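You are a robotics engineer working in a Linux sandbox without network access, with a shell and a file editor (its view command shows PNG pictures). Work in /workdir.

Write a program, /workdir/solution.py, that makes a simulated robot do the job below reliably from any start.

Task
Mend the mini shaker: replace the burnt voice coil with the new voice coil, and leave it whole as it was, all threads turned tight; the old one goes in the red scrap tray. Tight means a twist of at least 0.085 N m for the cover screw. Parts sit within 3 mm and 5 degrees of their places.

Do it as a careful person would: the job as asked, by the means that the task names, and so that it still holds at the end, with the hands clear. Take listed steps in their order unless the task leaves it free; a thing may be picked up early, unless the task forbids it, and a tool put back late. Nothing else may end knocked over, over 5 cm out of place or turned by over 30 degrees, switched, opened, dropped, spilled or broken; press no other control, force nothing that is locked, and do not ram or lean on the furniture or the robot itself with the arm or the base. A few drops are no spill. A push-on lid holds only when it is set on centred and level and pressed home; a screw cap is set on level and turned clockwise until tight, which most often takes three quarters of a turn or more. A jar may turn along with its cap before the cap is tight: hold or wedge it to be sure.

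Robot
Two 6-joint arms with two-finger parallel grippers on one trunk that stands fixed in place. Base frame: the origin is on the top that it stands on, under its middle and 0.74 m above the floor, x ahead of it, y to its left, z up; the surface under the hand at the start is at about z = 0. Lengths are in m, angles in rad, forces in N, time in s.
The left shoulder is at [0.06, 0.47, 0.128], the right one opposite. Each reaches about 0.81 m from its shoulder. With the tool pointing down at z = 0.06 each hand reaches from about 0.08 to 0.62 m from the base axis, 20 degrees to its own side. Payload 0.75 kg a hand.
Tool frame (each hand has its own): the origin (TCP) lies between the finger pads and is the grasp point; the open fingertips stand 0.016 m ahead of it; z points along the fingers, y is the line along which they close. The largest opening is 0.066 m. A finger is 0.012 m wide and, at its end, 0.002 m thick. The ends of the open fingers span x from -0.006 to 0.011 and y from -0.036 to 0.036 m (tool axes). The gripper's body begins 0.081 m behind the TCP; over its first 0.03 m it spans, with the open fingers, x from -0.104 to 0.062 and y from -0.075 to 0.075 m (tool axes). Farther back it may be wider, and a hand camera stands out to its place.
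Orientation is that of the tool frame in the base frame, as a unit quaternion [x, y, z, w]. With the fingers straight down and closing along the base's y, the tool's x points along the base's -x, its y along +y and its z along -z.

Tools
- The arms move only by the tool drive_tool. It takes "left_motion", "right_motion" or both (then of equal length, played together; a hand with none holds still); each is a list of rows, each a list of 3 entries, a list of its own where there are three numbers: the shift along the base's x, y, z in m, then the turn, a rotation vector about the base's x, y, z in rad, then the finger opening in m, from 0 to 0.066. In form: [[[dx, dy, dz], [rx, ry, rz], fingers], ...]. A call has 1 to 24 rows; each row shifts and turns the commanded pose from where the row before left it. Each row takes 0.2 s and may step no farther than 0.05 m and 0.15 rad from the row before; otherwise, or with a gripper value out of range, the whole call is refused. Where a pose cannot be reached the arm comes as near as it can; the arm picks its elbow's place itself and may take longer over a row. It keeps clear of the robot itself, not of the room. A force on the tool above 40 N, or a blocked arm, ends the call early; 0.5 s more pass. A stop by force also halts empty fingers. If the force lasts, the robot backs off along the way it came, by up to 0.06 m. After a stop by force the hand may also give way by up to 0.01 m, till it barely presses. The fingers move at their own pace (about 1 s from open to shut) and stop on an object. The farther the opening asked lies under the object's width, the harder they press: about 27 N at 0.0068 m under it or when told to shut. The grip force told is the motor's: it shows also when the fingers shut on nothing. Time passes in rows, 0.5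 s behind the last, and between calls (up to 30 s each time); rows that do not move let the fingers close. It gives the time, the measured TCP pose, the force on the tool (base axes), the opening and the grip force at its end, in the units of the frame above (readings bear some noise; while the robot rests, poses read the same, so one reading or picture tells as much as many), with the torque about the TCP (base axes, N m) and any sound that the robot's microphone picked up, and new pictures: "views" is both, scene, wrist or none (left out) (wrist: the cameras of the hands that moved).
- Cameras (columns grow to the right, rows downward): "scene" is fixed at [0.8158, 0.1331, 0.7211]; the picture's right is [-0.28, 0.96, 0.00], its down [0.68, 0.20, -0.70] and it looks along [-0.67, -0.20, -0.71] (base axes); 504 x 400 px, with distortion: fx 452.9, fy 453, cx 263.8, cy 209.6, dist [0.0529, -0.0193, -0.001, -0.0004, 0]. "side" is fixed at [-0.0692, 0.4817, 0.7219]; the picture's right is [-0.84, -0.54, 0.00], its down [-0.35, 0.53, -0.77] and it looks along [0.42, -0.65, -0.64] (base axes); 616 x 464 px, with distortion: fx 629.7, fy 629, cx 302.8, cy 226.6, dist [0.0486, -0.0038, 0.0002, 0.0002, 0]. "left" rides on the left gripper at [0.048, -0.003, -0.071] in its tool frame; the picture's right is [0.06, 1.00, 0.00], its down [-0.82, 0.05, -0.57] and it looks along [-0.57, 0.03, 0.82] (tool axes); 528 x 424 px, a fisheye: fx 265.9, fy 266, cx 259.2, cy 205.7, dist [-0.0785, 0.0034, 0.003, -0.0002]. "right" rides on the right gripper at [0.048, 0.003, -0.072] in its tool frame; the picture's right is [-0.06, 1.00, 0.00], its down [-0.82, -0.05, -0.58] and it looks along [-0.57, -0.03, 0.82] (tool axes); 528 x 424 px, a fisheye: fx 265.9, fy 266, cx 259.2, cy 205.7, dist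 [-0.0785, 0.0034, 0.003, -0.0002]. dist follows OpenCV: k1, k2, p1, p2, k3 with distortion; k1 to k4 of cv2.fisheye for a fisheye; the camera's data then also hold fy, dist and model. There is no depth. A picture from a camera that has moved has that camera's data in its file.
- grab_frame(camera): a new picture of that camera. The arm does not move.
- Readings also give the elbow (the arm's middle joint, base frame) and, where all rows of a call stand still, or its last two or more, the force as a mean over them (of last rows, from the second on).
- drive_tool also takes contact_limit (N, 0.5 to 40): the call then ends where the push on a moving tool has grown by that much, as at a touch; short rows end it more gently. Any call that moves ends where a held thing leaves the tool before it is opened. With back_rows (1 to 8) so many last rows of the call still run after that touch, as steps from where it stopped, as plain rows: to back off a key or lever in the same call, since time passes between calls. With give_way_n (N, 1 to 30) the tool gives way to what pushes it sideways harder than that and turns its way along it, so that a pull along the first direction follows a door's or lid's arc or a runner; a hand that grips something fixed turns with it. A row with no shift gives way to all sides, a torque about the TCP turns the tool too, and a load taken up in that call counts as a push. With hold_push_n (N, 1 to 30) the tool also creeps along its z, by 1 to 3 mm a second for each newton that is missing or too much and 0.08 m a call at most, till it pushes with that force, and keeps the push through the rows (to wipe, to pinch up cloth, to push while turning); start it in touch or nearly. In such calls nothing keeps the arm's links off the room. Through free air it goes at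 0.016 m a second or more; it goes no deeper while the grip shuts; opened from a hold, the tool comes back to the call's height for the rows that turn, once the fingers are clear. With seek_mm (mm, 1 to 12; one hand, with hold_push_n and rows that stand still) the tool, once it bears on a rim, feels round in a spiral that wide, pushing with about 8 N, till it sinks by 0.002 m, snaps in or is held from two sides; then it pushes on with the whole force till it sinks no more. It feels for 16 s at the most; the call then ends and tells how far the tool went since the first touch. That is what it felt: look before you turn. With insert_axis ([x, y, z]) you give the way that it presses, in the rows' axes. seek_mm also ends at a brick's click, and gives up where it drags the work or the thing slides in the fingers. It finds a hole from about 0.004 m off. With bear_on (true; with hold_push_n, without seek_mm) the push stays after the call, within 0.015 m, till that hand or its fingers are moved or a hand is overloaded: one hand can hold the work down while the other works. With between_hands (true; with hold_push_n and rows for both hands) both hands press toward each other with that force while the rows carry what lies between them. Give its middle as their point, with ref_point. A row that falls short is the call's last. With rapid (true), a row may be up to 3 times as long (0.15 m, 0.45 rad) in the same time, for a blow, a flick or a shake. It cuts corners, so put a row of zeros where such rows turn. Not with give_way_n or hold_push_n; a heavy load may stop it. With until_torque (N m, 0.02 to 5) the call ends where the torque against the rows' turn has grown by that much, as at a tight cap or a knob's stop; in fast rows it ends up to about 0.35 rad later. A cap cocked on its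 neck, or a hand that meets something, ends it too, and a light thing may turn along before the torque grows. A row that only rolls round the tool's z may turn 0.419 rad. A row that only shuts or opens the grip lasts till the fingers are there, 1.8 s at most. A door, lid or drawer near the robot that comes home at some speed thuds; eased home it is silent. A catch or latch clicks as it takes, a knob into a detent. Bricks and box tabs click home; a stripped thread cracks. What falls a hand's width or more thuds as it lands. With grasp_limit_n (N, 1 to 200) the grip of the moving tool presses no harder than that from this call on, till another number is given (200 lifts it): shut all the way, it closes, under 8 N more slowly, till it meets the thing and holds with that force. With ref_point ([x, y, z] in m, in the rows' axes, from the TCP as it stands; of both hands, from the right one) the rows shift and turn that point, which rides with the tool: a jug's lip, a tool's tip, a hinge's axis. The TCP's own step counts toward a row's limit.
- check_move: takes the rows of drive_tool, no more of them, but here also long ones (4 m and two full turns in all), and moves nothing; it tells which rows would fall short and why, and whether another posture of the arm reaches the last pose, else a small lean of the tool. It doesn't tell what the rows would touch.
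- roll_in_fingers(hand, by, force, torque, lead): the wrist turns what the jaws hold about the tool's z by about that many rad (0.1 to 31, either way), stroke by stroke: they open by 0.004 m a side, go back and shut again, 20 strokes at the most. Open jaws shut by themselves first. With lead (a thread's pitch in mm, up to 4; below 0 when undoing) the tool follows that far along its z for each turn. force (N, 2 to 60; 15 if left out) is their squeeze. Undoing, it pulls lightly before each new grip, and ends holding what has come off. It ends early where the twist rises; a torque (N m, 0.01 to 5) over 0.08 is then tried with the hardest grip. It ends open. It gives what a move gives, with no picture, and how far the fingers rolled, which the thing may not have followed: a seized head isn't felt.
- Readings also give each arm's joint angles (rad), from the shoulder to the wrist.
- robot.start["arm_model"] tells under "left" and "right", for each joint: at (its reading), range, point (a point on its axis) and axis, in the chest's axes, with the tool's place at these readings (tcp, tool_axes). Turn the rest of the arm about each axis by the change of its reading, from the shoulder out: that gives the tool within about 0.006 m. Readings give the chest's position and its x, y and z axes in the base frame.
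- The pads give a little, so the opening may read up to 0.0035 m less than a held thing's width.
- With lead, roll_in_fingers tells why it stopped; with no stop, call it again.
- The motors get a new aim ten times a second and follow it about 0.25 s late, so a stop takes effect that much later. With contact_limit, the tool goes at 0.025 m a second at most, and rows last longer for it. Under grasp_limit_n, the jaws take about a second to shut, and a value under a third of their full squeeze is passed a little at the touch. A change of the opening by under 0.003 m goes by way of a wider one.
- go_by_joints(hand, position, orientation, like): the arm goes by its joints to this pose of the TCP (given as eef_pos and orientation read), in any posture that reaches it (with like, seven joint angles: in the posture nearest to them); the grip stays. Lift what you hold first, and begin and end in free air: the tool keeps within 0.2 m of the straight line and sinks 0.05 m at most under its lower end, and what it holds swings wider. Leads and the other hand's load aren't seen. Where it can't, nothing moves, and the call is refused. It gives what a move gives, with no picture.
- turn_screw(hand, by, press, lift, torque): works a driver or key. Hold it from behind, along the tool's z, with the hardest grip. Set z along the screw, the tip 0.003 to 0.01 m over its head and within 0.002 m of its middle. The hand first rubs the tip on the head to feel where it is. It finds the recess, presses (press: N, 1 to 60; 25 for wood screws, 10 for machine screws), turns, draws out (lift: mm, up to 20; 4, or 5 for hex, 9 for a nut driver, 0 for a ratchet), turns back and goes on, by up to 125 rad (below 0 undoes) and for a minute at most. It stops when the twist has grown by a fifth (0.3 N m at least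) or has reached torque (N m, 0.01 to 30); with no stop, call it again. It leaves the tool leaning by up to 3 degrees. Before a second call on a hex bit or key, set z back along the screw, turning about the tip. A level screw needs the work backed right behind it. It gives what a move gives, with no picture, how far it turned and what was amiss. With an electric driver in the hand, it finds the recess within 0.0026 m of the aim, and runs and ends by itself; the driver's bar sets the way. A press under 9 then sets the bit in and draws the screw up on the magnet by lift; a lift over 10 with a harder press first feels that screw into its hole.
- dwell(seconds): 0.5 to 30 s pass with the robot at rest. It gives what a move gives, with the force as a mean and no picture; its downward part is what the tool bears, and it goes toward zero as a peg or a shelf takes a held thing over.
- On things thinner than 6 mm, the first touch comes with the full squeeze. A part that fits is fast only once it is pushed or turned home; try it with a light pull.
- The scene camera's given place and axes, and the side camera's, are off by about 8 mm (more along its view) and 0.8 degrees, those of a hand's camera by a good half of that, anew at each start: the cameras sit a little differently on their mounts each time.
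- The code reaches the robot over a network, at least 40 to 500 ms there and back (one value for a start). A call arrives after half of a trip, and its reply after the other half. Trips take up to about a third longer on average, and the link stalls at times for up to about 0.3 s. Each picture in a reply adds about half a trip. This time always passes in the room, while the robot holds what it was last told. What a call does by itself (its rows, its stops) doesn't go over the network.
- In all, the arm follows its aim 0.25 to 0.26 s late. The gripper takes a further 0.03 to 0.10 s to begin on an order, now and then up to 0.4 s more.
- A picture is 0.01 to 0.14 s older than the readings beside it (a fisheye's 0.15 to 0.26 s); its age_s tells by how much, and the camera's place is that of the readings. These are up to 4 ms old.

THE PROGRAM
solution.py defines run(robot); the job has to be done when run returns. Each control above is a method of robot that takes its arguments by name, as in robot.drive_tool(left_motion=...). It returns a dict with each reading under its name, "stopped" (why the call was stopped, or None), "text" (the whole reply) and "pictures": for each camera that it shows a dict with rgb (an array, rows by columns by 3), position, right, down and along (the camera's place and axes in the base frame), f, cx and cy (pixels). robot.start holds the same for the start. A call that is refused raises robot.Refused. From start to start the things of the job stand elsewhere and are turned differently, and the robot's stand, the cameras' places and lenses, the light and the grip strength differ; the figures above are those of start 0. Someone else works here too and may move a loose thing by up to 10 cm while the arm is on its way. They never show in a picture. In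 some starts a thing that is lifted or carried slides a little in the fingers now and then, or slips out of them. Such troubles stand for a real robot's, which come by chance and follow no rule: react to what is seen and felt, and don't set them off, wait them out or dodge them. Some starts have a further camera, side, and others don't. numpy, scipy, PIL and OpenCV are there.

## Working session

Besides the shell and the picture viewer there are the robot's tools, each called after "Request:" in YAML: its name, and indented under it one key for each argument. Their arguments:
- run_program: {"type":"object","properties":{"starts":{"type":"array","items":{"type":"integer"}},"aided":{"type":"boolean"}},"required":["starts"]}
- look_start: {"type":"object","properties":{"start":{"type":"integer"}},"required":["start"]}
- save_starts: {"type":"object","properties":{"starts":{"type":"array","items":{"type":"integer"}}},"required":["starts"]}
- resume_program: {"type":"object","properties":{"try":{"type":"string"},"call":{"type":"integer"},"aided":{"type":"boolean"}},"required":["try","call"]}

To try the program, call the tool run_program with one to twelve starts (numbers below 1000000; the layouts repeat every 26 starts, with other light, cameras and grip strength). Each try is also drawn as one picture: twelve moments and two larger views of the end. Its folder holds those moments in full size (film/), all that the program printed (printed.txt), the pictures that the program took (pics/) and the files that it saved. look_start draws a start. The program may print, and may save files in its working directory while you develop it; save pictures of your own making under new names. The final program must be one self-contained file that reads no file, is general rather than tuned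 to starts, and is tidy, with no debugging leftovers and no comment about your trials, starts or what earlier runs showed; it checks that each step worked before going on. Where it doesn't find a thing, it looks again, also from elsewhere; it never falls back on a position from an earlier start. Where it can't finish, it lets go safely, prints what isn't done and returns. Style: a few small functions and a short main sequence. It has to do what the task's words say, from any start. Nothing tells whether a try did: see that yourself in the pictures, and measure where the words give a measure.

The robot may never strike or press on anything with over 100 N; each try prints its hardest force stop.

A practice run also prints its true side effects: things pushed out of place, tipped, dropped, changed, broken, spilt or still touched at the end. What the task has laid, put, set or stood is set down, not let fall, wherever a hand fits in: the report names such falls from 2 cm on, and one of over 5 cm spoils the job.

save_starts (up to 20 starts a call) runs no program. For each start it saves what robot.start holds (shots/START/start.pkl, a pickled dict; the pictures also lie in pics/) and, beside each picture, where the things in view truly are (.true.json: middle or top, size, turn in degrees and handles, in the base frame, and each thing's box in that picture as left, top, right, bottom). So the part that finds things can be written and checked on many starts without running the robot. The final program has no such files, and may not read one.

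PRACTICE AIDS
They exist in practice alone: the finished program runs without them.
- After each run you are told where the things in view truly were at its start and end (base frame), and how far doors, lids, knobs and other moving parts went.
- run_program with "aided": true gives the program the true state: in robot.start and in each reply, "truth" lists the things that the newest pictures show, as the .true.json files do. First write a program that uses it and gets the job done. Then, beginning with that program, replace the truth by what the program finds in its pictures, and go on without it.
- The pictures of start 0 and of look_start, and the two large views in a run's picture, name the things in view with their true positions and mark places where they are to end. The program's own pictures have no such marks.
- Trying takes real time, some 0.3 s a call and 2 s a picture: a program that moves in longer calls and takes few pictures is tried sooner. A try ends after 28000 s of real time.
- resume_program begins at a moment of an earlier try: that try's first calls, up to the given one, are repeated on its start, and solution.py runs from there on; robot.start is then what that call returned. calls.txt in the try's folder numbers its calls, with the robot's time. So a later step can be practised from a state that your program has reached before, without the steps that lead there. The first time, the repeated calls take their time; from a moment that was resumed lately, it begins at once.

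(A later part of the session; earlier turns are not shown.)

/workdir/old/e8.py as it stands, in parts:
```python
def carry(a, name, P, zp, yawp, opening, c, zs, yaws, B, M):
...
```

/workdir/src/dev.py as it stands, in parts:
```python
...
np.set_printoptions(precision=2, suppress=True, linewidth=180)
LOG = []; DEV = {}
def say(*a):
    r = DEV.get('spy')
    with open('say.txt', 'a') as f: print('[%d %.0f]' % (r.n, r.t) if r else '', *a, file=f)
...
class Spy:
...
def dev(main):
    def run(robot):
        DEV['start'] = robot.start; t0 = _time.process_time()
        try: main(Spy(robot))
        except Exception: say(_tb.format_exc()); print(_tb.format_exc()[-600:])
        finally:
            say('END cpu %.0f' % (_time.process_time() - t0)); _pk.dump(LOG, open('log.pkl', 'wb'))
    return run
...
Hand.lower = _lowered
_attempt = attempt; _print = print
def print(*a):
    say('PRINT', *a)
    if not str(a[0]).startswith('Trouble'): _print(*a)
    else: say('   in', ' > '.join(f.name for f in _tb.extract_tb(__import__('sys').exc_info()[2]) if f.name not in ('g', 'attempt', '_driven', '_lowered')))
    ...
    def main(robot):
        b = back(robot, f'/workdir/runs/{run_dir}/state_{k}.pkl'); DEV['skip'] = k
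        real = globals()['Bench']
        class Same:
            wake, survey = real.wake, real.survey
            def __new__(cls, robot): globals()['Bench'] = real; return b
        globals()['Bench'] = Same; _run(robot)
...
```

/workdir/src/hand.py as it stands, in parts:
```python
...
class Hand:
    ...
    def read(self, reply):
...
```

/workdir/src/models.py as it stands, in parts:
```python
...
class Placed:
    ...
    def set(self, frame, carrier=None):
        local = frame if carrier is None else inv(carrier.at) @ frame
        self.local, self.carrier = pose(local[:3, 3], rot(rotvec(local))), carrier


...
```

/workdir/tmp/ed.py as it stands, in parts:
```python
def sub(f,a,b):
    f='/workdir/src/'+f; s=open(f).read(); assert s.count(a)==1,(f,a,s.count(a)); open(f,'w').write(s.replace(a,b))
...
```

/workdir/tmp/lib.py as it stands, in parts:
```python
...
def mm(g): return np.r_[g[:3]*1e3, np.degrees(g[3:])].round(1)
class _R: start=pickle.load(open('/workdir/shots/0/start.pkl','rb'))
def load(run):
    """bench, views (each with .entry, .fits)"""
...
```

Request:
run_program:
  starts: [28,29,32,37,40,47,50,30]

```text
start 28: the program crashed; ended at 0 s after 0 calls; force stops 0; side effects: none; picture: runs/038_start28/film.png
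truly, at the start (base frame, m): mini shaker body middle [0.306, -0.099, 0.038], turned -134.0 degrees; new voice coil middle [0.218, -0.283, 0.012], turned 170.0 degrees; flexure ring middle [0.306, -0.099, 0.072], turned -134.0 degrees; shaker cover middle [0.306, -0.099, 0.079], turned -134.0 degrees; cover screw middle [0.337, -0.067, 0.07], turned -134.0 degrees; cover screw middle [0.276, -0.131, 0.07], turned -134.0 degrees; burnt voice coil middle [0.306, -0.099, 0.074], turned -134.0 degrees; red scrap tray top [0.342, 0.258, 0.004], turned -86.0 degrees; red scrap tray middle [0.342, 0.258, 0.015], turned -86.0 degrees; t-handle hex key middle [0.379, -0.379, 0.059], turned 4.0 degrees; spares board middle [0.357, -0.34, 0.02], turned -86.0 degrees; shaker leaflet middle [0.58, -0.046, 0.133], turned -88.0 degrees; blue shop towel middle [0.35, 0.438, 0.016], its own corners [[0.361, 0.476, 0.001], [0.429, 0.432, 0.019], [0.403, 0.453, 0.019], [0.229, 0.484, 0.001]], 29% lying open; red shop towel middle [0.62, 0.306, 0.023], its own corners [[0.692, 0.294, 0.011], [0.677, 0.224, 0.001], [0.648, 0.249, 0.02], [0.576, 0.405, 0.001]], 21% lying open
truly, at the end (base frame, m): mini shaker body middle [0.306, -0.099, 0.038], turned -134.0 degrees; new voice coil middle [0.218, -0.283, 0.012], turned 170.0 degrees; flexure ring middle [0.306, -0.099, 0.072], turned -134.0 degrees; shaker cover middle [0.306, -0.099, 0.079], turned -134.0 degrees; cover screw middle [0.337, -0.067, 0.07], turned -134.0 degrees; cover screw middle [0.276, -0.131, 0.07], turned -134.0 degrees; burnt voice coil middle [0.306, -0.099, 0.074], turned -134.0 degrees; red scrap tray top [0.342, 0.258, 0.004], turned -86.0 degrees; red scrap tray middle [0.342, 0.258, 0.015], turned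 -86.0 degrees; t-handle hex key middle [0.379, -0.379, 0.059], turned 4.0 degrees; spares board middle [0.357, -0.34, 0.02], turned -86.0 degrees; shaker leaflet middle [0.58, -0.046, 0.133], turned -88.0 degrees; blue shop towel middle [0.35, 0.438, 0.016], its own corners [[0.361, 0.476, 0.001], [0.429, 0.432, 0.019], [0.403, 0.453, 0.019], [0.229, 0.484, 0.001]], 29% lying open; red shop towel middle [0.62, 0.306, 0.023], its own corners [[0.692, 0.294, 0.011], [0.677, 0.224, 0.001], [0.648, 0.249, 0.02], [0.576, 0.405, 0.001]], 21% lying open
Traceback (most recent call last):
  File "solution.py", line 1474, in run
    try: main(Spy(robot))
         ~~~~^^^^^^^^^^^^
  File "solution.py", line 1263, in run
    while steps and attempt(robot, bench, *steps[0][1:]):
                    ~~~~~~~^^^^^^^^^^^^^^^^^^^^^^^^^^^^^
  File "solution.py", line 1504, in attempt
    say('STEP', k, step.__name__); r = _attempt(robot, bench, step, *things)
    ~~~^^^^^^^^^^^^^^^^^^^^^^^^^^
  File "solution.py", line 1415, in say
    with open('say.txt', 'a') as f: print('[%d %.0f]' % (r.n, r.t) if r else '', *a, file=f)
                                    ~~~~~^^^^^^^^^^^^^^^^^^^^^^^^^^^^^^^^^^^^^^^^^^^^^^^^^^^
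TypeError: print() got an unexpected keyword argument 'file'

During handling of the above exception, another exception occurred:

Traceback (most recent call last):
  File "solution.py", line 1475, in run
    except Exception: say(_tb.format_exc()); print(_tb.format_exc()[-600:])
                      ~~~^^^^^^^^^^^^^^^^^^
  File "solution.py", line 1415, in say
    with open('say.txt', 'a') as f: print('[%d %.0f]' % (r.n, r.t) if r else '', *a, file=f)
                                    ~~~~~^^^^^^^^^^^^^^^^^^^^^^^^^^^^^^^^^^^^^^^^^^^^^^^^^^^
TypeError: print() got an unexpected keyword argument 'file'

During handling of the above exception, another exception occurred:

Traceback (most recent call last):
  File "solution.py", line 1477, in run
    say('END cpu %.0f' % (_time.process_time() - t0)); _pk.dump(LOG, open('log.pkl', 'wb'))
    ~~~^^^^^^^^^^^^^^^^^^^^^^^^^^^^^^^^^^^^^^^^^^^^^^
  File "solution.py", line 1415, in say
    with open('say.txt', 'a') as f: print('[%d %.0f]' % (r.n, r.t) if r else '', *a, file=f)
                                    ~~~~~^^^^^^^^^^^^^^^^^^^^^^^^^^^^^^^^^^^^^^^^^^^^^^^^^^^
TypeError: print() got an unexpected keyword argument 'file'

start 29: the program crashed; ended at 0 s after 0 calls; force stops 0; side effects: none; picture: runs/038_start29/film.png
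truly, at the start (base frame, m): mini shaker body middle [0.316, -0.108, 0.038], turned -53.0 degrees; new voice coil middle [0.318, -0.187, 0.016], turned 8.0 degrees; flexure ring middle [0.316, -0.108, 0.072], turned -53.0 degrees; shaker cover middle [0.316, -0.108, 0.079], turned -53.0 degrees; cover screw middle [0.289, -0.073, 0.07], turned -53.0 degrees; cover screw middle [0.343, -0.143, 0.07], turned -53.0 degrees; burnt voice coil middle [0.316, -0.108, 0.074], turned -53.0 degrees; red scrap tray top [0.242, 0.074, 0.004], turned -173.0 degrees; red scrap tray middle [0.242, 0.074, 0.015], turned -173.0 degrees; t-handle hex key middle [0.318, -0.366, 0.059], turned 5.0 degrees; shaker leaflet middle [0.571, -0.011, 0.133], turned -90.0 degrees; spares board middle [0.295, -0.328, 0.02], turned -85.0 degrees; orange t-shirt middle [0.571, -0.377, 0.03], its own corners (two of the hem, then the upper outer ends) [[0.539, -0.388, 0.009], [0.564, -0.395, 0.001], [0.629, -0.463, 0.001], [0.544, -0.277, 0.002]], the middle of its top edge [0.614, -0.36, 0.002], 22% lying open
truly, at the end (base frame, m): mini shaker body middle [0.316, -0.108, 0.038], turned -53.0 degrees; new voice coil middle [0.318, -0.187, 0.016], turned 8.0 degrees; flexure ring middle [0.316, -0.108, 0.072], turned -53.0 degrees; shaker cover middle [0.316, -0.108, 0.079], turned -53.0 degrees; cover screw middle [0.289, -0.073, 0.07], turned -53.0 degrees; cover screw middle [0.343, -0.143, 0.07], turned -53.0 degrees; burnt voice coil middle [0.316, -0.108, 0.074], turned -53.0 degrees; red scrap tray top [0.242, 0.074, 0.004], turned -173.0 degrees; red scrap tray middle [0.242, 0.074, 0.015], turned -173.0 degrees; t-handle hex key middle [0.318, -0.366, 0.059], turned 5.0 degrees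; shaker leaflet middle [0.571, -0.011, 0.133], turned -90.0 degrees; spares board middle [0.295, -0.328, 0.02], turned -85.0 degrees; orange t-shirt middle [0.571, -0.377, 0.03], its own corners (two of the hem, then the upper outer ends) [[0.539, -0.388, 0.009], [0.564, -0.395, 0.001], [0.629, -0.463, 0.001], [0.544, -0.277, 0.002]], the middle of its top edge [0.614, -0.36, 0.002], 22% lying open
Traceback (most recent call last):
  File "solution.py", line 1474, in run
    try: main(Spy(robot))
         ~~~~^^^^^^^^^^^^
  File "solution.py", line 1263, in run
    while steps and attempt(robot, bench, *steps[0][1:]):
                    ~~~~~~~^^^^^^^^^^^^^^^^^^^^^^^^^^^^^
  File "solution.py", line 1504, in attempt
    say('STEP', k, step.__name__); r = _attempt(robot, bench, step, *things)
    ~~~^^^^^^^^^^^^^^^^^^^^^^^^^^
  File "solution.py", line 1415, in say
    with open('say.txt', 'a') as f: print('[%d %.0f]' % (r.n, r.t) if r else '', *a, file=f)
                                    ~~~~~^^^^^^^^^^^^^^^^^^^^^^^^^^^^^^^^^^^^^^^^^^^^^^^^^^^
TypeError: print() got an unexpected keyword argument 'file'

During handling of the above exception, another exception occurred:

Traceback (most recent call last):
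  File "solution.py", line 1475, in run
    except Exception: say(_tb.format_exc()); print(_tb.format_exc()[-600:])
                      ~~~^^^^^^^^^^^^^^^^^^
  File "solution.py", line 1415, in say
    with open('say.txt', 'a') as f: print('[%d %.0f]' % (r.n, r.t) if r else '', *a, file=f)
                                    ~~~~~^^^^^^^^^^^^^^^^^^^^^^^^^^^^^^^^^^^^^^^^^^^^^^^^^^^
TypeError: print() got an unexpected keyword argument 'file'

During handling of the above exception, another exception occurred:

Traceback (most recent call last):
  File "solution.py", line 1477, in run
    say('END cpu %.0f' % (_time.process_time() - t0)); _pk.dump(LOG, open('log.pkl', 'wb'))
    ~~~^^^^^^^^^^^^^^^^^^^^^^^^^^^^^^^^^^^^^^^^^^^^^^
  File "solution.py", line 1415, in say
    with open('say.txt', 'a') as f: print('[%d %.0f]' % (r.n, r.t) if r else '', *a, file=f)
                                    ~~~~~^^^^^^^^^^^^^^^^^^^^^^^^^^^^^^^^^^^^^^^^^^^^^^^^^^^
TypeError: print() got an unexpected keyword argument 'file'

start 32: the program crashed; ended at 0 s after 0 calls; force stops 0; side effects: none; picture: runs/038_start32/film.png
truly, at the start (base frame, m): mini shaker body middle [0.383, -0.185, 0.038], turned -87.0 degrees; new voice coil middle [0.206, -0.325, 0.012], turned 98.0 degrees; flexure ring middle [0.383, -0.185, 0.072], turned -87.0 degrees; shaker cover middle [0.383, -0.185, 0.079], turned -87.0 degrees; cover screw middle [0.38, -0.141, 0.07], turned -87.0 degrees; cover screw middle [0.385, -0.229, 0.07], turned -87.0 degrees; burnt voice coil middle [0.383, -0.185, 0.074], turned -87.0 degrees; red scrap tray top [0.327, 0.002, 0.004], turned 112.0 degrees; t-handle hex key middle [0.37, -0.405, 0.059], turned 0.0 degrees; red scrap tray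 middle [0.327, 0.002, 0.015], turned 112.0 degrees; spares board middle [0.35, -0.365, 0.02], turned -90.0 degrees; orange t-shirt middle [0.621, -0.427, 0.03], its own corners (two of the hem, then the upper outer ends) [[0.589, -0.438, 0.009], [0.614, -0.445, 0.001], [0.679, -0.513, 0.001], [0.594, -0.327, 0.002]], the middle of its top edge [0.664, -0.41, 0.002], 22% lying open; red lead middle [0.462, -0.571, 0.003]; yellow lead middle [0.462, -0.595, 0.003]; shaker leaflet middle [0.601, -0.088, 0.133], turned -90.0 degrees; green lead middle [0.462, -0.618, 0.003]
truly, at the end (base frame, m): mini shaker body middle [0.383, -0.185, 0.038], turned -87.0 degrees; new voice coil middle [0.206, -0.325, 0.012], turned 98.0 degrees; flexure ring middle [0.383, -0.185, 0.072], turned -87.0 degrees; shaker cover middle [0.383, -0.185, 0.079], turned -87.0 degrees; cover screw middle [0.38, -0.141, 0.07], turned -87.0 degrees; cover screw middle [0.385, -0.229, 0.07], turned -87.0 degrees; burnt voice coil middle [0.383, -0.185, 0.074], turned -87.0 degrees; red scrap tray top [0.327, 0.002, 0.004], turned 112.0 degrees; t-handle hex key middle [0.37, -0.405, 0.059], turned 0.0 degrees; red scrap tray middle [0.327, 0.002, 0.015], turned 112.0 degrees; spares board middle [0.35, -0.365, 0.02], turned -90.0 degrees; orange t-shirt middle [0.621, -0.427, 0.03], its own corners (two of the hem, then the upper outer ends) [[0.589, -0.438, 0.009], [0.614, -0.445, 0.001], [0.679, -0.513, 0.001], [0.594, -0.327, 0.002]], the middle of its top edge [0.664, -0.41, 0.002], 22% lying open; red lead middle [0.462, -0.571, 0.003]; yellow lead middle [0.462, -0.595, 0.003]; shaker leaflet middle [0.601, -0.088, 0.133], turned -90.0 degrees; green lead middle [0.462, -0.618, 0.003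]
Traceback (most recent call last):
  File "solution.py", line 1474, in run
    try: main(Spy(robot))
         ~~~~^^^^^^^^^^^^
  File "solution.py", line 1263, in run
    while steps and attempt(robot, bench, *steps[0][1:]):
                    ~~~~~~~^^^^^^^^^^^^^^^^^^^^^^^^^^^^^
  File "solution.py", line 1504, in attempt
    say('STEP', k, step.__name__); r = _attempt(robot, bench, step, *things)
    ~~~^^^^^^^^^^^^^^^^^^^^^^^^^^
  File "solution.py", line 1415, in say
    with open('say.txt', 'a') as f: print('[%d %.0f]' % (r.n, r.t) if r else '', *a, file=f)
                                    ~~~~~^^^^^^^^^^^^^^^^^^^^^^^^^^^^^^^^^^^^^^^^^^^^^^^^^^^
TypeError: print() got an unexpected keyword argument 'file'

During handling of the above exception, another exception occurred:

Traceback (most recent call last):
  File "solution.py", line 1475, in run
    except Exception: say(_tb.format_exc()); print(_tb.format_exc()[-600:])
                      ~~~^^^^^^^^^^^^^^^^^^
  File "solution.py", line 1415, in say
    with open('say.txt', 'a') as f: print('[%d %.0f]' % (r.n, r.t) if r else '', *a, file=f)
                                    ~~~~~^^^^^^^^^^^^^^^^^^^^^^^^^^^^^^^^^^^^^^^^^^^^^^^^^^^
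TypeError: print() got an unexpected keyword argument 'file'

During handling of the above exception, another exception occurred:

Traceback (most recent call last):
  File "solution.py", line 1477, in run
    say('END cpu %.0f' % (_time.process_time() - t0)); _pk.dump(LOG, open('log.pkl', 'wb'))
    ~~~^^^^^^^^^^^^^^^^^^^^^^^^^^^^^^^^^^^^^^^^^^^^^^
  File "solution.py", line 1415, in say
    with open('say.txt', 'a') as f: print('[%d %.0f]' % (r.n, r.t) if r else '', *a, file=f)
                                    ~~~~~^^^^^^^^^^^^^^^^^^^^^^^^^^^^^^^^^^^^^^^^^^^^^^^^^^^
TypeError: print() got an unexpected keyword argument 'file'

start 37: the program crashed; ended at 0 s after 0 calls; force stops 0; side effects: none; picture: runs/038_start37/film.png
truly, at the start (base frame, m): mini shaker body middle [0.318, 0.073, 0.038], turned -94.0 degrees; new voice coil middle [0.385, -0.199, 0.039], turned 164.0 degrees; flexure ring middle [0.318, 0.073, 0.072], turned -94.0 degrees; shaker cover middle [0.318, 0.073, 0.079], turned -94.0 degrees; cover screw middle [0.321, 0.117, 0.07], turned -94.0 degrees; cover screw middle [0.316, 0.029, 0.07], turned -94.0 degrees; burnt voice coil middle [0.318, 0.073, 0.074], turned -94.0 degrees; red scrap tray top [0.3, 0.374, 0.004], turned -97.0 degrees; shaker leaflet middle [0.548, 0.002, 0.133], turned -91.0 degrees; t-handle hex key middle [0.305, -0.265, 0.059], turned -38.0 degrees; spares board middle [0.314, -0.221, 0.02], turned -128.0 degrees; red scrap tray middle [0.3, 0.374, 0.015], turned -97.0 degrees; blue shop towel middle [0.3, 0.538, 0.016], its own corners [[0.311, 0.576, 0.001], [0.379, 0.533, 0.019], [0.353, 0.554, 0.019], [0.178, 0.584, 0.001]], 29% lying open
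truly, at the end (base frame, m): mini shaker body middle [0.318, 0.073, 0.038], turned -94.0 degrees; new voice coil middle [0.385, -0.199, 0.039], turned 164.0 degrees; flexure ring middle [0.318, 0.073, 0.072], turned -94.0 degrees; shaker cover middle [0.318, 0.073, 0.079], turned -94.0 degrees; cover screw middle [0.321, 0.117, 0.07], turned -94.0 degrees; cover screw middle [0.316, 0.029, 0.07], turned -94.0 degrees; burnt voice coil middle [0.318, 0.073, 0.074], turned -94.0 degrees; red scrap tray top [0.3, 0.374, 0.004], turned -97.0 degrees; shaker leaflet middle [0.548, 0.002, 0.133], turned -91.0 degrees; t-handle hex key middle [0.305, -0.265, 0.059], turned -38.0 degrees; spares board middle [0.314, -0.221, 0.02], turned -128.0 degrees; red scrap tray middle [0.3, 0.374, 0.015], turned -97.0 degrees; blue shop towel middle [0.3, 0.538, 0.016], its own corners [[0.311, 0.576, 0.001], [0.379, 0.533, 0.019], [0.353, 0.554, 0.019], [0.178, 0.584, 0.001]], 29% lying open
Traceback (most recent call last):
  File "solution.py", line 1474, in run
    try: main(Spy(robot))
         ~~~~^^^^^^^^^^^^
  File "solution.py", line 1263, in run
    while steps and attempt(robot, bench, *steps[0][1:]):
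                    ~~~~~~~^^^^^^^^^^^^^^^^^^^^^^^^^^^^^
  File "solution.py", line 1504, in attempt
    say('STEP', k, step.__name__); r = _attempt(robot, bench, step, *things)
    ~~~^^^^^^^^^^^^^^^^^^^^^^^^^^
  File "solution.py", line 1415, in say
    with open('say.txt', 'a') as f: print('[%d %.0f]' % (r.n, r.t) if r else '', *a, file=f)
                                    ~~~~~^^^^^^^^^^^^^^^^^^^^^^^^^^^^^^^^^^^^^^^^^^^^^^^^^^^
TypeError: print() got an unexpected keyword argument 'file'

During handling of the above exception, another exception occurred:

Traceback (most recent call last):
  File "solution.py", line 1475, in run
    except Exception: say(_tb.format_exc()); print(_tb.format_exc()[-600:])
                      ~~~^^^^^^^^^^^^^^^^^^
  File "solution.py", line 1415, in say
    with open('say.txt', 'a') as f: print('[%d %.0f]' % (r.n, r.t) if r else '', *a, file=f)
                                    ~~~~~^^^^^^^^^^^^^^^^^^^^^^^^^^^^^^^^^^^^^^^^^^^^^^^^^^^
TypeError: print() got an unexpected keyword argument 'file'

During handling of the above exception, another exception occurred:

Traceback (most recent call last):
  File "solution.py", line 1477, in run
    say('END cpu %.0f' % (_time.process_time() - t0)); _pk.dump(LOG, open('log.pkl', 'wb'))
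    ~~~^^^^^^^^^^^^^^^^^^^^^^^^^^^^^^^^^^^^^^^^^^^^^^
  File "solution.py", line 1415, in say
    with open('say.txt', 'a') as f: print('[%d %.0f]' % (r.n, r.t) if r else '', *a, file=f)
                                    ~~~~~^^^^^^^^^^^^^^^^^^^^^^^^^^^^^^^^^^^^^^^^^^^^^^^^^^^
TypeError: print() got an unexpected keyword argument 'file'

start 40: the program crashed; ended at 0 s after 0 calls; force stops 0; side effects: none; picture: runs/038_start40/film.png
truly, at the start (base frame, m): mini shaker body middle [0.292, 0.062, 0.038], turned -55.0 degrees; new voice coil middle [0.304, -0.184, 0.031], turned 146.0 degrees; flexure ring middle [0.292, 0.062, 0.072], turned -55.0 degrees; shaker cover middle [0.292, 0.062, 0.079], turned -55.0 degrees; cover screw middle [0.267, 0.098, 0.07], turned -55.0 degrees; cover screw middle [0.318, 0.026, 0.07], turned -55.0 degrees; burnt voice coil middle [0.292, 0.062, 0.074], turned -55.0 degrees; red scrap tray top [0.353, 0.246, 0.004], turned -86.0 degrees; blue shop towel middle [0.35, 0.438, 0.016], its own corners [[0.361, 0.476, 0.001], [0.429, 0.432, 0.019], [0.403, 0.453, 0.019], [0.229, 0.484, 0.001]], 29% lying open; red scrap tray middle [0.353, 0.246, 0.015], turned -86.0 degrees; shaker leaflet middle [0.591, -0.053, 0.133], turned -84.0 degrees; red shop towel middle [0.62, 0.306, 0.023], its own corners [[0.692, 0.294, 0.011], [0.677, 0.224, 0.001], [0.648, 0.249, 0.02], [0.576, 0.405, 0.001]], 21% lying open; t-handle hex key middle [0.359, -0.421, 0.059], turned 17.0 degrees; spares board middle [0.329, -0.388, 0.02], turned -73.0 degrees
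truly, at the end (base frame, m): mini shaker body middle [0.292, 0.062, 0.038], turned -55.0 degrees; new voice coil middle [0.304, -0.184, 0.031], turned 146.0 degrees; flexure ring middle [0.292, 0.062, 0.072], turned -55.0 degrees; shaker cover middle [0.292, 0.062, 0.079], turned -55.0 degrees; cover screw middle [0.267, 0.098, 0.07], turned -55.0 degrees; cover screw middle [0.318, 0.026, 0.07], turned -55.0 degrees; burnt voice coil middle [0.292, 0.062, 0.074], turned -55.0 degrees; red scrap tray top [0.353, 0.246, 0.004], turned -86.0 degrees; blue shop towel middle [0.35, 0.438, 0.016], its own corners [[0.361, 0.476, 0.001], [0.429, 0.432, 0.019], [0.403, 0.453, 0.019], [0.229, 0.484, 0.001]], 29% lying open; red scrap tray middle [0.353, 0.246, 0.015], turned -86.0 degrees; shaker leaflet middle [0.591, -0.053, 0.133], turned -84.0 degrees; red shop towel middle [0.62, 0.306, 0.023], its own corners [[0.692, 0.294, 0.011], [0.677, 0.224, 0.001], [0.648, 0.249, 0.02], [0.576, 0.405, 0.001]], 21% lying open; t-handle hex key middle [0.359, -0.421, 0.059], turned 17.0 degrees; spares board middle [0.329, -0.388, 0.02], turned -73.0 degrees
Traceback (most recent call last):
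  File "solution.py", line 1474, in run
    try: main(Spy(robot))
         ~~~~^^^^^^^^^^^^
  File "solution.py", line 1263, in run
    while steps and attempt(robot, bench, *steps[0][1:]):
                    ~~~~~~~^^^^^^^^^^^^^^^^^^^^^^^^^^^^^
  File "solution.py", line 1504, in attempt
    say('STEP', k, step.__name__); r = _attempt(robot, bench, step, *things)
    ~~~^^^^^^^^^^^^^^^^^^^^^^^^^^
  File "solution.py", line 1415, in say
    with open('say.txt', 'a') as f: print('[%d %.0f]' % (r.n, r.t) if r else '', *a, file=f)
                                    ~~~~~^^^^^^^^^^^^^^^^^^^^^^^^^^^^^^^^^^^^^^^^^^^^^^^^^^^
TypeError: print() got an unexpected keyword argument 'file'

During handling of the above exception, another exception occurred:

Traceback (most recent call last):
  File "solution.py", line 1475, in run
    except Exception: say(_tb.format_exc()); print(_tb.format_exc()[-600:])
                      ~~~^^^^^^^^^^^^^^^^^^
  File "solution.py", line 1415, in say
    with open('say.txt', 'a') as f: print('[%d %.0f]' % (r.n, r.t) if r else '', *a, file=f)
                                    ~~~~~^^^^^^^^^^^^^^^^^^^^^^^^^^^^^^^^^^^^^^^^^^^^^^^^^^^
TypeError: print() got an unexpected keyword argument 'file'

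During handling of the above exception, another exception occurred:

Traceback (most recent call last):
  File "solution.py", line 1477, in run
    say('END cpu %.0f' % (_time.process_time() - t0)); _pk.dump(LOG, open('log.pkl', 'wb'))
    ~~~^^^^^^^^^^^^^^^^^^^^^^^^^^^^^^^^^^^^^^^^^^^^^^
  File "solution.py", line 1415, in say
    with open('say.txt', 'a') as f: print('[%d %.0f]' % (r.n, r.t) if r else '', *a, file=f)
                                    ~~~~~^^^^^^^^^^^^^^^^^^^^^^^^^^^^^^^^^^^^^^^^^^^^^^^^^^^
TypeError: print() got an unexpected keyword argument 'file'

start 47: the program crashed; ended at 0 s after 0 calls; force stops 0; side effects: none; picture: runs/038_start47/film.png
truly, at the start (base frame, m): mini shaker body middle [0.41, -0.047, 0.038], turned -62.0 degrees; new voice coil middle [0.291, -0.385, 0.039], turned 82.0 degrees; shaker cover middle [0.41, -0.047, 0.079], turned -62.0 degrees; cover screw middle [0.389, -0.008, 0.07], turned -62.0 degrees; cover screw middle [0.43, -0.086, 0.07], turned -62.0 degrees; burnt voice coil middle [0.41, -0.047, 0.074], turned -62.0 degrees; red scrap tray top [0.341, 0.181, 0.004], turned -102.0 degrees; red scrap tray middle [0.341, 0.181, 0.015], turned -102.0 degrees; t-handle hex key middle [0.35, -0.443, 0.059], turned -7.0 degrees; spares board middle [0.335, -0.401, 0.02], turned -97.0 degrees; shaker leaflet middle [0.626, -0.038, 0.133], turned -92.0 degrees; blue shop towel middle [0.35, 0.438, 0.016], its own corners [[0.361, 0.476, 0.001], [0.429, 0.432, 0.019], [0.403, 0.453, 0.019], [0.229, 0.484, 0.001]], 29% lying open; red shop towel middle [0.62, 0.306, 0.023], its own corners [[0.692, 0.294, 0.011], [0.677, 0.224, 0.001], [0.648, 0.249, 0.02], [0.576, 0.405, 0.001]], 21%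 lying open
truly, at the end (base frame, m): mini shaker body middle [0.41, -0.047, 0.038], turned -62.0 degrees; new voice coil middle [0.291, -0.385, 0.039], turned 82.0 degrees; shaker cover middle [0.41, -0.047, 0.079], turned -62.0 degrees; cover screw middle [0.389, -0.008, 0.07], turned -62.0 degrees; cover screw middle [0.43, -0.086, 0.07], turned -62.0 degrees; burnt voice coil middle [0.41, -0.047, 0.074], turned -62.0 degrees; red scrap tray top [0.341, 0.181, 0.004], turned -102.0 degrees; red scrap tray middle [0.341, 0.181, 0.015], turned -102.0 degrees; t-handle hex key middle [0.35, -0.443, 0.059], turned -7.0 degrees; spares board middle [0.335, -0.401, 0.02], turned -97.0 degrees; shaker leaflet middle [0.626, -0.038, 0.133], turned -92.0 degrees; blue shop towel middle [0.35, 0.438, 0.016], its own corners [[0.361, 0.476, 0.001], [0.429, 0.432, 0.019], [0.403, 0.453, 0.019], [0.229, 0.484, 0.001]], 29% lying open; red shop towel middle [0.62, 0.306, 0.023], its own corners [[0.692, 0.294, 0.011], [0.677, 0.224, 0.001], [0.648, 0.249, 0.02], [0.576, 0.405, 0.001]], 21% lying open
Traceback (most recent call last):
  File "solution.py", line 1474, in run
    try: main(Spy(robot))
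         ~~~~^^^^^^^^^^^^
  File "solution.py", line 1263, in run
    while steps and attempt(robot, bench, *steps[0][1:]):
                    ~~~~~~~^^^^^^^^^^^^^^^^^^^^^^^^^^^^^
  File "solution.py", line 1504, in attempt
    say('STEP', k, step.__name__); r = _attempt(robot, bench, step, *things)
    ~~~^^^^^^^^^^^^^^^^^^^^^^^^^^
  File "solution.py", line 1415, in say
    with open('say.txt', 'a') as f: print('[%d %.0f]' % (r.n, r.t) if r else '', *a, file=f)
                                    ~~~~~^^^^^^^^^^^^^^^^^^^^^^^^^^^^^^^^^^^^^^^^^^^^^^^^^^^
TypeError: print() got an unexpected keyword argument 'file'

During handling of the above exception, another exception occurred:

Traceback (most recent call last):
  File "solution.py", line 1475, in run
    except Exception: say(_tb.format_exc()); print(_tb.format_exc()[-600:])
                      ~~~^^^^^^^^^^^^^^^^^^
  File "solution.py", line 1415, in say
    with open('say.txt', 'a') as f: print('[%d %.0f]' % (r.n, r.t) if r else '', *a, file=f)
                                    ~~~~~^^^^^^^^^^^^^^^^^^^^^^^^^^^^^^^^^^^^^^^^^^^^^^^^^^^
TypeError: print() got an unexpected keyword argument 'file'

During handling of the above exception, another exception occurred:

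Traceback (most recent call last):
  File "solution.py", line 1477, in run
    say('END cpu %.0f' % (_time.process_time() - t0)); _pk.dump(LOG, open('log.pkl', 'wb'))
    ~~~^^^^^^^^^^^^^^^^^^^^^^^^^^^^^^^^^^^^^^^^^^^^^^
  File "solution.py", line 1415, in say
    with open('say.txt', 'a') as f: print('[%d %.0f]' % (r.n, r.t) if r else '', *a, file=f)
                                    ~~~~~^^^^^^^^^^^^^^^^^^^^^^^^^^^^^^^^^^^^^^^^^^^^^^^^^^^
TypeError: print() got an unexpected keyword argument 'file'

start 50: the program crashed; ended at 0 s after 0 calls; force stops 0; side effects: none; picture: runs/038_start50/film.png
truly, at the start (base frame, m): mini shaker body middle [0.301, 0.054, 0.038], turned -76.0 degrees; new voice coil middle [0.195, -0.165, 0.031], turned 99.0 degrees; flexure ring middle [0.301, 0.054, 0.072], turned -76.0 degrees; shaker cover middle [0.301, 0.054, 0.079], turned -76.0 degrees; cover screw middle [0.29, 0.096, 0.07], turned -76.0 degrees; cover screw middle [0.312, 0.011, 0.07], turned -76.0 degrees; burnt voice coil middle [0.301, 0.054, 0.074], turned -76.0 degrees; red scrap tray top [0.314, 0.234, 0.004], turned -115.0 degrees; red scrap tray middle [0.314, 0.234, 0.015], turned -115.0 degrees; shaker leaflet middle [0.55, 0.036, 0.133], turned -83.0 degrees; red shop towel middle [0.57, 0.356, 0.023], its own corners [[0.642, 0.344, 0.011], [0.627, 0.274, 0.001], [0.598, 0.299, 0.02], [0.526, 0.455, 0.001]], 21% lying open; blue shop towel middle [0.3, 0.488, 0.016], its own corners [[0.311, 0.526, 0.001], [0.379, 0.483, 0.019], [0.353, 0.503, 0.019], [0.179, 0.534, 0.001]], 29% lying open; t-handle hex key middle [0.352, -0.346, 0.059], turned 8.0 degrees; spares board middle [0.326, -0.309, 0.02], turned -82.0 degrees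; orange t-shirt middle [0.571, -0.377, 0.03], its own corners (two of the hem, then the upper outer ends) [[0.539, -0.388, 0.009], [0.564, -0.395, 0.001], [0.629, -0.463, 0.001], [0.544, -0.277, 0.002]], the middle of its top edge [0.614, -0.36, 0.002], 22% lying open
truly, at the end (base frame, m): mini shaker body middle [0.301, 0.054, 0.038], turned -76.0 degrees; new voice coil middle [0.195, -0.165, 0.031], turned 99.0 degrees; flexure ring middle [0.301, 0.054, 0.072], turned -76.0 degrees; shaker cover middle [0.301, 0.054, 0.079], turned -76.0 degrees; cover screw middle [0.29, 0.096, 0.07], turned -76.0 degrees; cover screw middle [0.312, 0.011, 0.07], turned -76.0 degrees; burnt voice coil middle [0.301, 0.054, 0.074], turned -76.0 degrees; red scrap tray top [0.314, 0.234, 0.004], turned -115.0 degrees; red scrap tray middle [0.314, 0.234, 0.015], turned -115.0 degrees; shaker leaflet middle [0.55, 0.036, 0.133], turned -83.0 degrees; red shop towel middle [0.57, 0.356, 0.023], its own corners [[0.642, 0.344, 0.011], [0.627, 0.274, 0.001], [0.598, 0.299, 0.02], [0.526, 0.455, 0.001]], 21% lying open; blue shop towel middle [0.3, 0.488, 0.016], its own corners [[0.311, 0.526, 0.001], [0.379, 0.483, 0.019], [0.353, 0.503, 0.019], [0.179, 0.534, 0.001]], 29% lying open; t-handle hex key middle [0.352, -0.346, 0.059], turned 8.0 degrees; spares board middle [0.326, -0.309, 0.02], turned -82.0 degrees; orange t-shirt middle [0.571, -0.377, 0.03], its own corners (two of the hem, then the upper outer ends) [[0.539, -0.388, 0.009], [0.564, -0.395, 0.001], [0.629, -0.463, 0.001], [0.544, -0.277, 0.002]], the middle of its top edge [0.614, -0.36, 0.002], 22% lying open
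Traceback (most recent call last):
  File "solution.py", line 1474, in run
    try: main(Spy(robot))
         ~~~~^^^^^^^^^^^^
  File "solution.py", line 1263, in run
    while steps and attempt(robot, bench, *steps[0][1:]):
                    ~~~~~~~^^^^^^^^^^^^^^^^^^^^^^^^^^^^^
  File "solution.py", line 1504, in attempt
    say('STEP', k, step.__name__); r = _attempt(robot, bench, step, *things)
    ~~~^^^^^^^^^^^^^^^^^^^^^^^^^^
  File "solution.py", line 1415, in say
    with open('say.txt', 'a') as f: print('[%d %.0f]' % (r.n, r.t) if r else '', *a, file=f)
                                    ~~~~~^^^^^^^^^^^^^^^^^^^^^^^^^^^^^^^^^^^^^^^^^^^^^^^^^^^
TypeError: print() got an unexpected keyword argument 'file'

During handling of the above exception, another exception occurred:

Traceback (most recent call last):
  File "solution.py", line 1475, in run
    except Exception: say(_tb.format_exc()); print(_tb.format_exc()[-600:])
                      ~~~^^^^^^^^^^^^^^^^^^
  File "solution.py", line 1415, in say
    with open('say.txt', 'a') as f: print('[%d %.0f]' % (r.n, r.t) if r else '', *a, file=f)
                                    ~~~~~^^^^^^^^^^^^^^^^^^^^^^^^^^^^^^^^^^^^^^^^^^^^^^^^^^^
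TypeError: print() got an unexpected keyword argument 'file'

During handling of the above exception, another exception occurred:

Traceback (most recent call last):
  File "solution.py", line 1477, in run
    say('END cpu %.0f' % (_time.process_time() - t0)); _pk.dump(LOG, open('log.pkl', 'wb'))
    ~~~^^^^^^^^^^^^^^^^^^^^^^^^^^^^^^^^^^^^^^^^^^^^^^
  File "solution.py", line 1415, in say
    with open('say.txt', 'a') as f: print('[%d %.0f]' % (r.n, r.t) if r else '', *a, file=f)
                                    ~~~~~^^^^^^^^^^^^^^^^^^^^^^^^^^^^^^^^^^^^^^^^^^^^^^^^^^^
TypeError: print() got an unexpected keyword argument 'file'

start 30: the program crashed; ended at 0 s after 0 calls; force stops 0; side effects: none; picture: runs/038_start30/film.png
truly, at the start (base frame, m): mini shaker body middle [0.286, -0.109, 0.038], turned -123.0 degrees; new voice coil middle [0.375, -0.261, 0.031], turned -23.0 degrees; flexure ring middle [0.286, -0.109, 0.072], turned -123.0 degrees; shaker cover middle [0.286, -0.109, 0.079], turned -123.0 degrees; cover screw middle [0.31, -0.072, 0.07], turned -123.0 degrees; cover screw middle [0.262, -0.146, 0.07], turned -123.0 degrees; burnt voice coil middle [0.286, -0.109, 0.074], turned -123.0 degrees; red scrap tray top [0.365, 0.165, 0.004], turned -121.0 degrees; red scrap tray middle [0.365, 0.165, 0.015], turned -121.0 degrees; t-handle hex key middle [0.376, -0.424, 0.059], turned 14.0 degrees; spares board middle [0.347, -0.39, 0.02], turned -76.0 degrees; shaker leaflet middle [0.587, -0.033, 0.133], turned -82.0 degrees; blue shop towel middle [0.35, 0.438, 0.016], its own corners [[0.361, 0.476, 0.001], [0.429, 0.432, 0.019], [0.403, 0.453, 0.019], [0.229, 0.484, 0.001]], 29% lying open; orange t-shirt middle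 [0.621, -0.427, 0.03], its own corners (two of the hem, then the upper outer ends) [[0.589, -0.438, 0.009], [0.614, -0.445, 0.001], [0.679, -0.513, 0.001], [0.594, -0.327, 0.002]], the middle of its top edge [0.664, -0.41, 0.002], 22% lying open; red shop towel middle [0.62, 0.306, 0.023], its own corners [[0.692, 0.294, 0.011], [0.677, 0.224, 0.001], [0.648, 0.249, 0.02], [0.576, 0.405, 0.001]], 21% lying open; red lead middle [0.462, -0.571, 0.003]
truly, at the end (base frame, m): mini shaker body middle [0.286, -0.109, 0.038], turned -123.0 degrees; new voice coil middle [0.375, -0.261, 0.031], turned -23.0 degrees; flexure ring middle [0.286, -0.109, 0.072], turned -123.0 degrees; shaker cover middle [0.286, -0.109, 0.079], turned -123.0 degrees; cover screw middle [0.31, -0.072, 0.07], turned -123.0 degrees; cover screw middle [0.262, -0.146, 0.07], turned -123.0 degrees; burnt voice coil middle [0.286, -0.109, 0.074], turned -123.0 degrees; red scrap tray top [0.365, 0.165, 0.004], turned -121.0 degrees; red scrap tray middle [0.365, 0.165, 0.015], turned -121.0 degrees; t-handle hex key middle [0.376, -0.424, 0.059], turned 14.0 degrees; spares board middle [0.347, -0.39, 0.02], turned -76.0 degrees; shaker leaflet middle [0.587, -0.033, 0.133], turned -82.0 degrees; blue shop towel middle [0.35, 0.438, 0.016], its own corners [[0.361, 0.476, 0.001], [0.429, 0.432, 0.019], [0.403, 0.453, 0.019], [0.229, 0.484, 0.001]], 29% lying open; orange t-shirt middle [0.621, -0.427, 0.03], its own corners (two of the hem, then the upper outer ends) [[0.589, -0.438, 0.009], [0.614, -0.445, 0.001], [0.679, -0.513, 0.001], [0.594, -0.327, 0.002]], the middle of its top edge [0.664, -0.41, 0.002], 22% lying open; red shop towel middle [0.62, 0.306, 0.023], its own corners [[0.692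, 0.294, 0.011], [0.677, 0.224, 0.001], [0.648, 0.249, 0.02], [0.576, 0.405, 0.001]], 21% lying open; red lead middle [0.462, -0.571, 0.003]
Traceback (most recent call last):
  File "solution.py", line 1474, in run
    try: main(Spy(robot))
         ~~~~^^^^^^^^^^^^
  File "solution.py", line 1263, in run
    while steps and attempt(robot, bench, *steps[0][1:]):
                    ~~~~~~~^^^^^^^^^^^^^^^^^^^^^^^^^^^^^
  File "solution.py", line 1504, in attempt
    say('STEP', k, step.__name__); r = _attempt(robot, bench, step, *things)
    ~~~^^^^^^^^^^^^^^^^^^^^^^^^^^
  File "solution.py", line 1415, in say
    with open('say.txt', 'a') as f: print('[%d %.0f]' % (r.n, r.t) if r else '', *a, file=f)
                                    ~~~~~^^^^^^^^^^^^^^^^^^^^^^^^^^^^^^^^^^^^^^^^^^^^^^^^^^^
TypeError: print() got an unexpected keyword argument 'file'

During handling of the above exception, another exception occurred:

Traceback (most recent call last):
  File "solution.py", line 1475, in run
    except Exception: say(_tb.format_exc()); print(_tb.format_exc()[-600:])
                      ~~~^^^^^^^^^^^^^^^^^^
  File "solution.py", line 1415, in say
    with open('say.txt', 'a') as f: print('[%d %.0f]' % (r.n, r.t) if r else '', *a, file=f)
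                                    ~~~~~^^^^^^^^^^^^^^^^^^^^^^^^^^^^^^^^^^^^^^^^^^^^^^^^^^^
TypeError: print() got an unexpected keyword argument 'file'

During handling of the above exception, another exception occurred:

Traceback (most recent call last):
  File "solution.py", line 1477, in run
    say('END cpu %.0f' % (_time.process_time() - t0)); _pk.dump(LOG, open('log.pkl', 'wb'))
    ~~~^^^^^^^^^^^^^^^^^^^^^^^^^^^^^^^^^^^^^^^^^^^^^^
  File "solution.py", line 1415, in say
    with open('say.txt', 'a') as f: print('[%d %.0f]' % (r.n, r.t) if r else '', *a, file=f)
                                    ~~~~~^^^^^^^^^^^^^^^^^^^^^^^^^^^^^^^^^^^^^^^^^^^^^^^^^^^
TypeError: print() got an unexpected keyword argument 'file'
```

```bash
cd /workdir; python3 - <<'E'
exec(open('/workdir/tmp/ed.py').read())
sub('dev.py',"f: print('[%d","f: _print('[%d")
sub('dev.py',"LOG = []; DEV = {}","LOG = []; DEV = {}; _print = print")
sub('dev.py',"_attempt = attempt; _print = print","_attempt = attempt")
sub('dev.py',"print(_tb.format_exc()[-600:])","_print(_tb.format_exc()[-300:])")
E
cat > tmp/smoke.py <<'E'
# runs solution.py against a robot that goes where it is told and always shows its start pictures
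import pickle,runpy,os,sys,numpy as np
os.makedirs('/tmp/smoke',exist_ok=True); os.chdir('/tmp/smoke'); os.system('rm -f say.txt')
G=runpy.run_path('/workdir/solution.py')
class R:
    class Refused(Exception): pass
    start=pickle.load(open('/workdir/shots/0/start.pkl','rb')); n=0
    def __init__(s): s.r=dict(s.start); s.r.update(stopped=None,text='')
    def reply(s,**k):
        s.n+=1
        if s.n>14: raise s.Refused('enough')
        return s.r
    drive_tool=go_by_joints=grab_frame=reply
G['run'](R())
if os.path.exists('say.txt'): print(open('say.txt').read()[-330:])
E
cat > b.sh <<'E'
#!/bin/bash
cd /workdir/src; cat kin.py vis.py models.py hand.py bench.py carry.py screws.py main.py dev.py > ../solution.py
[ -n "$1" ] && echo "$1" >> ../solution.py
cd ..; python3 -m pyflakes solution.py 2>/dev/null; python3 tmp/names.py; [ -z "$1" ] && python3 tmp/smoke.py; true
E
cat > tmp/names.py <<'E'
import symtable,builtins,sys
src=open('/workdir/solution.py').read(); top=symtable.symtable(src,'s','exec'); G={s.get_name() for s in top.get_symbols() if s.is_assigned() or s.is_imported() or s.is_namespace()}; U=set()
def walk(t):
    for s in t.get_symbols():
        if s.is_referenced() and (s.is_global() or t is top):
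            U.add(s.get_name())
            if s.get_name() not in G and not hasattr(builtins,s.get_name()): print('UNDEFINED',s.get_name(),'in',t.get_name())
    for c in t.get_children(): walk(c)
walk(top); print('unused:',sorted(G-U))
E
./b.sh
```

```text
unused: ['DOWEL_Y', 'resume', 'truth']
Not done: finding the shaker, looking over the bench, undoing the first screw, undoing the second screw, taking the cover off, taking the flexure ring out, scrapping the burnt coil, fitting the new coil, fitting the flexure ring, fitting the cover, running the first screw in, running the second screw in, tightening the first screw, tightening the second screw, putting the key back.
screw, undoing the second screw, taking the cover off, taking the flexure ring out, scrapping the burnt coil, fitting the new coil, fitting the flexure ring, fitting the cover, running the first screw in, running the second screw in, tightening the first screw, tightening the second screw, putting the key back.
[26 0] END cpu 3
```

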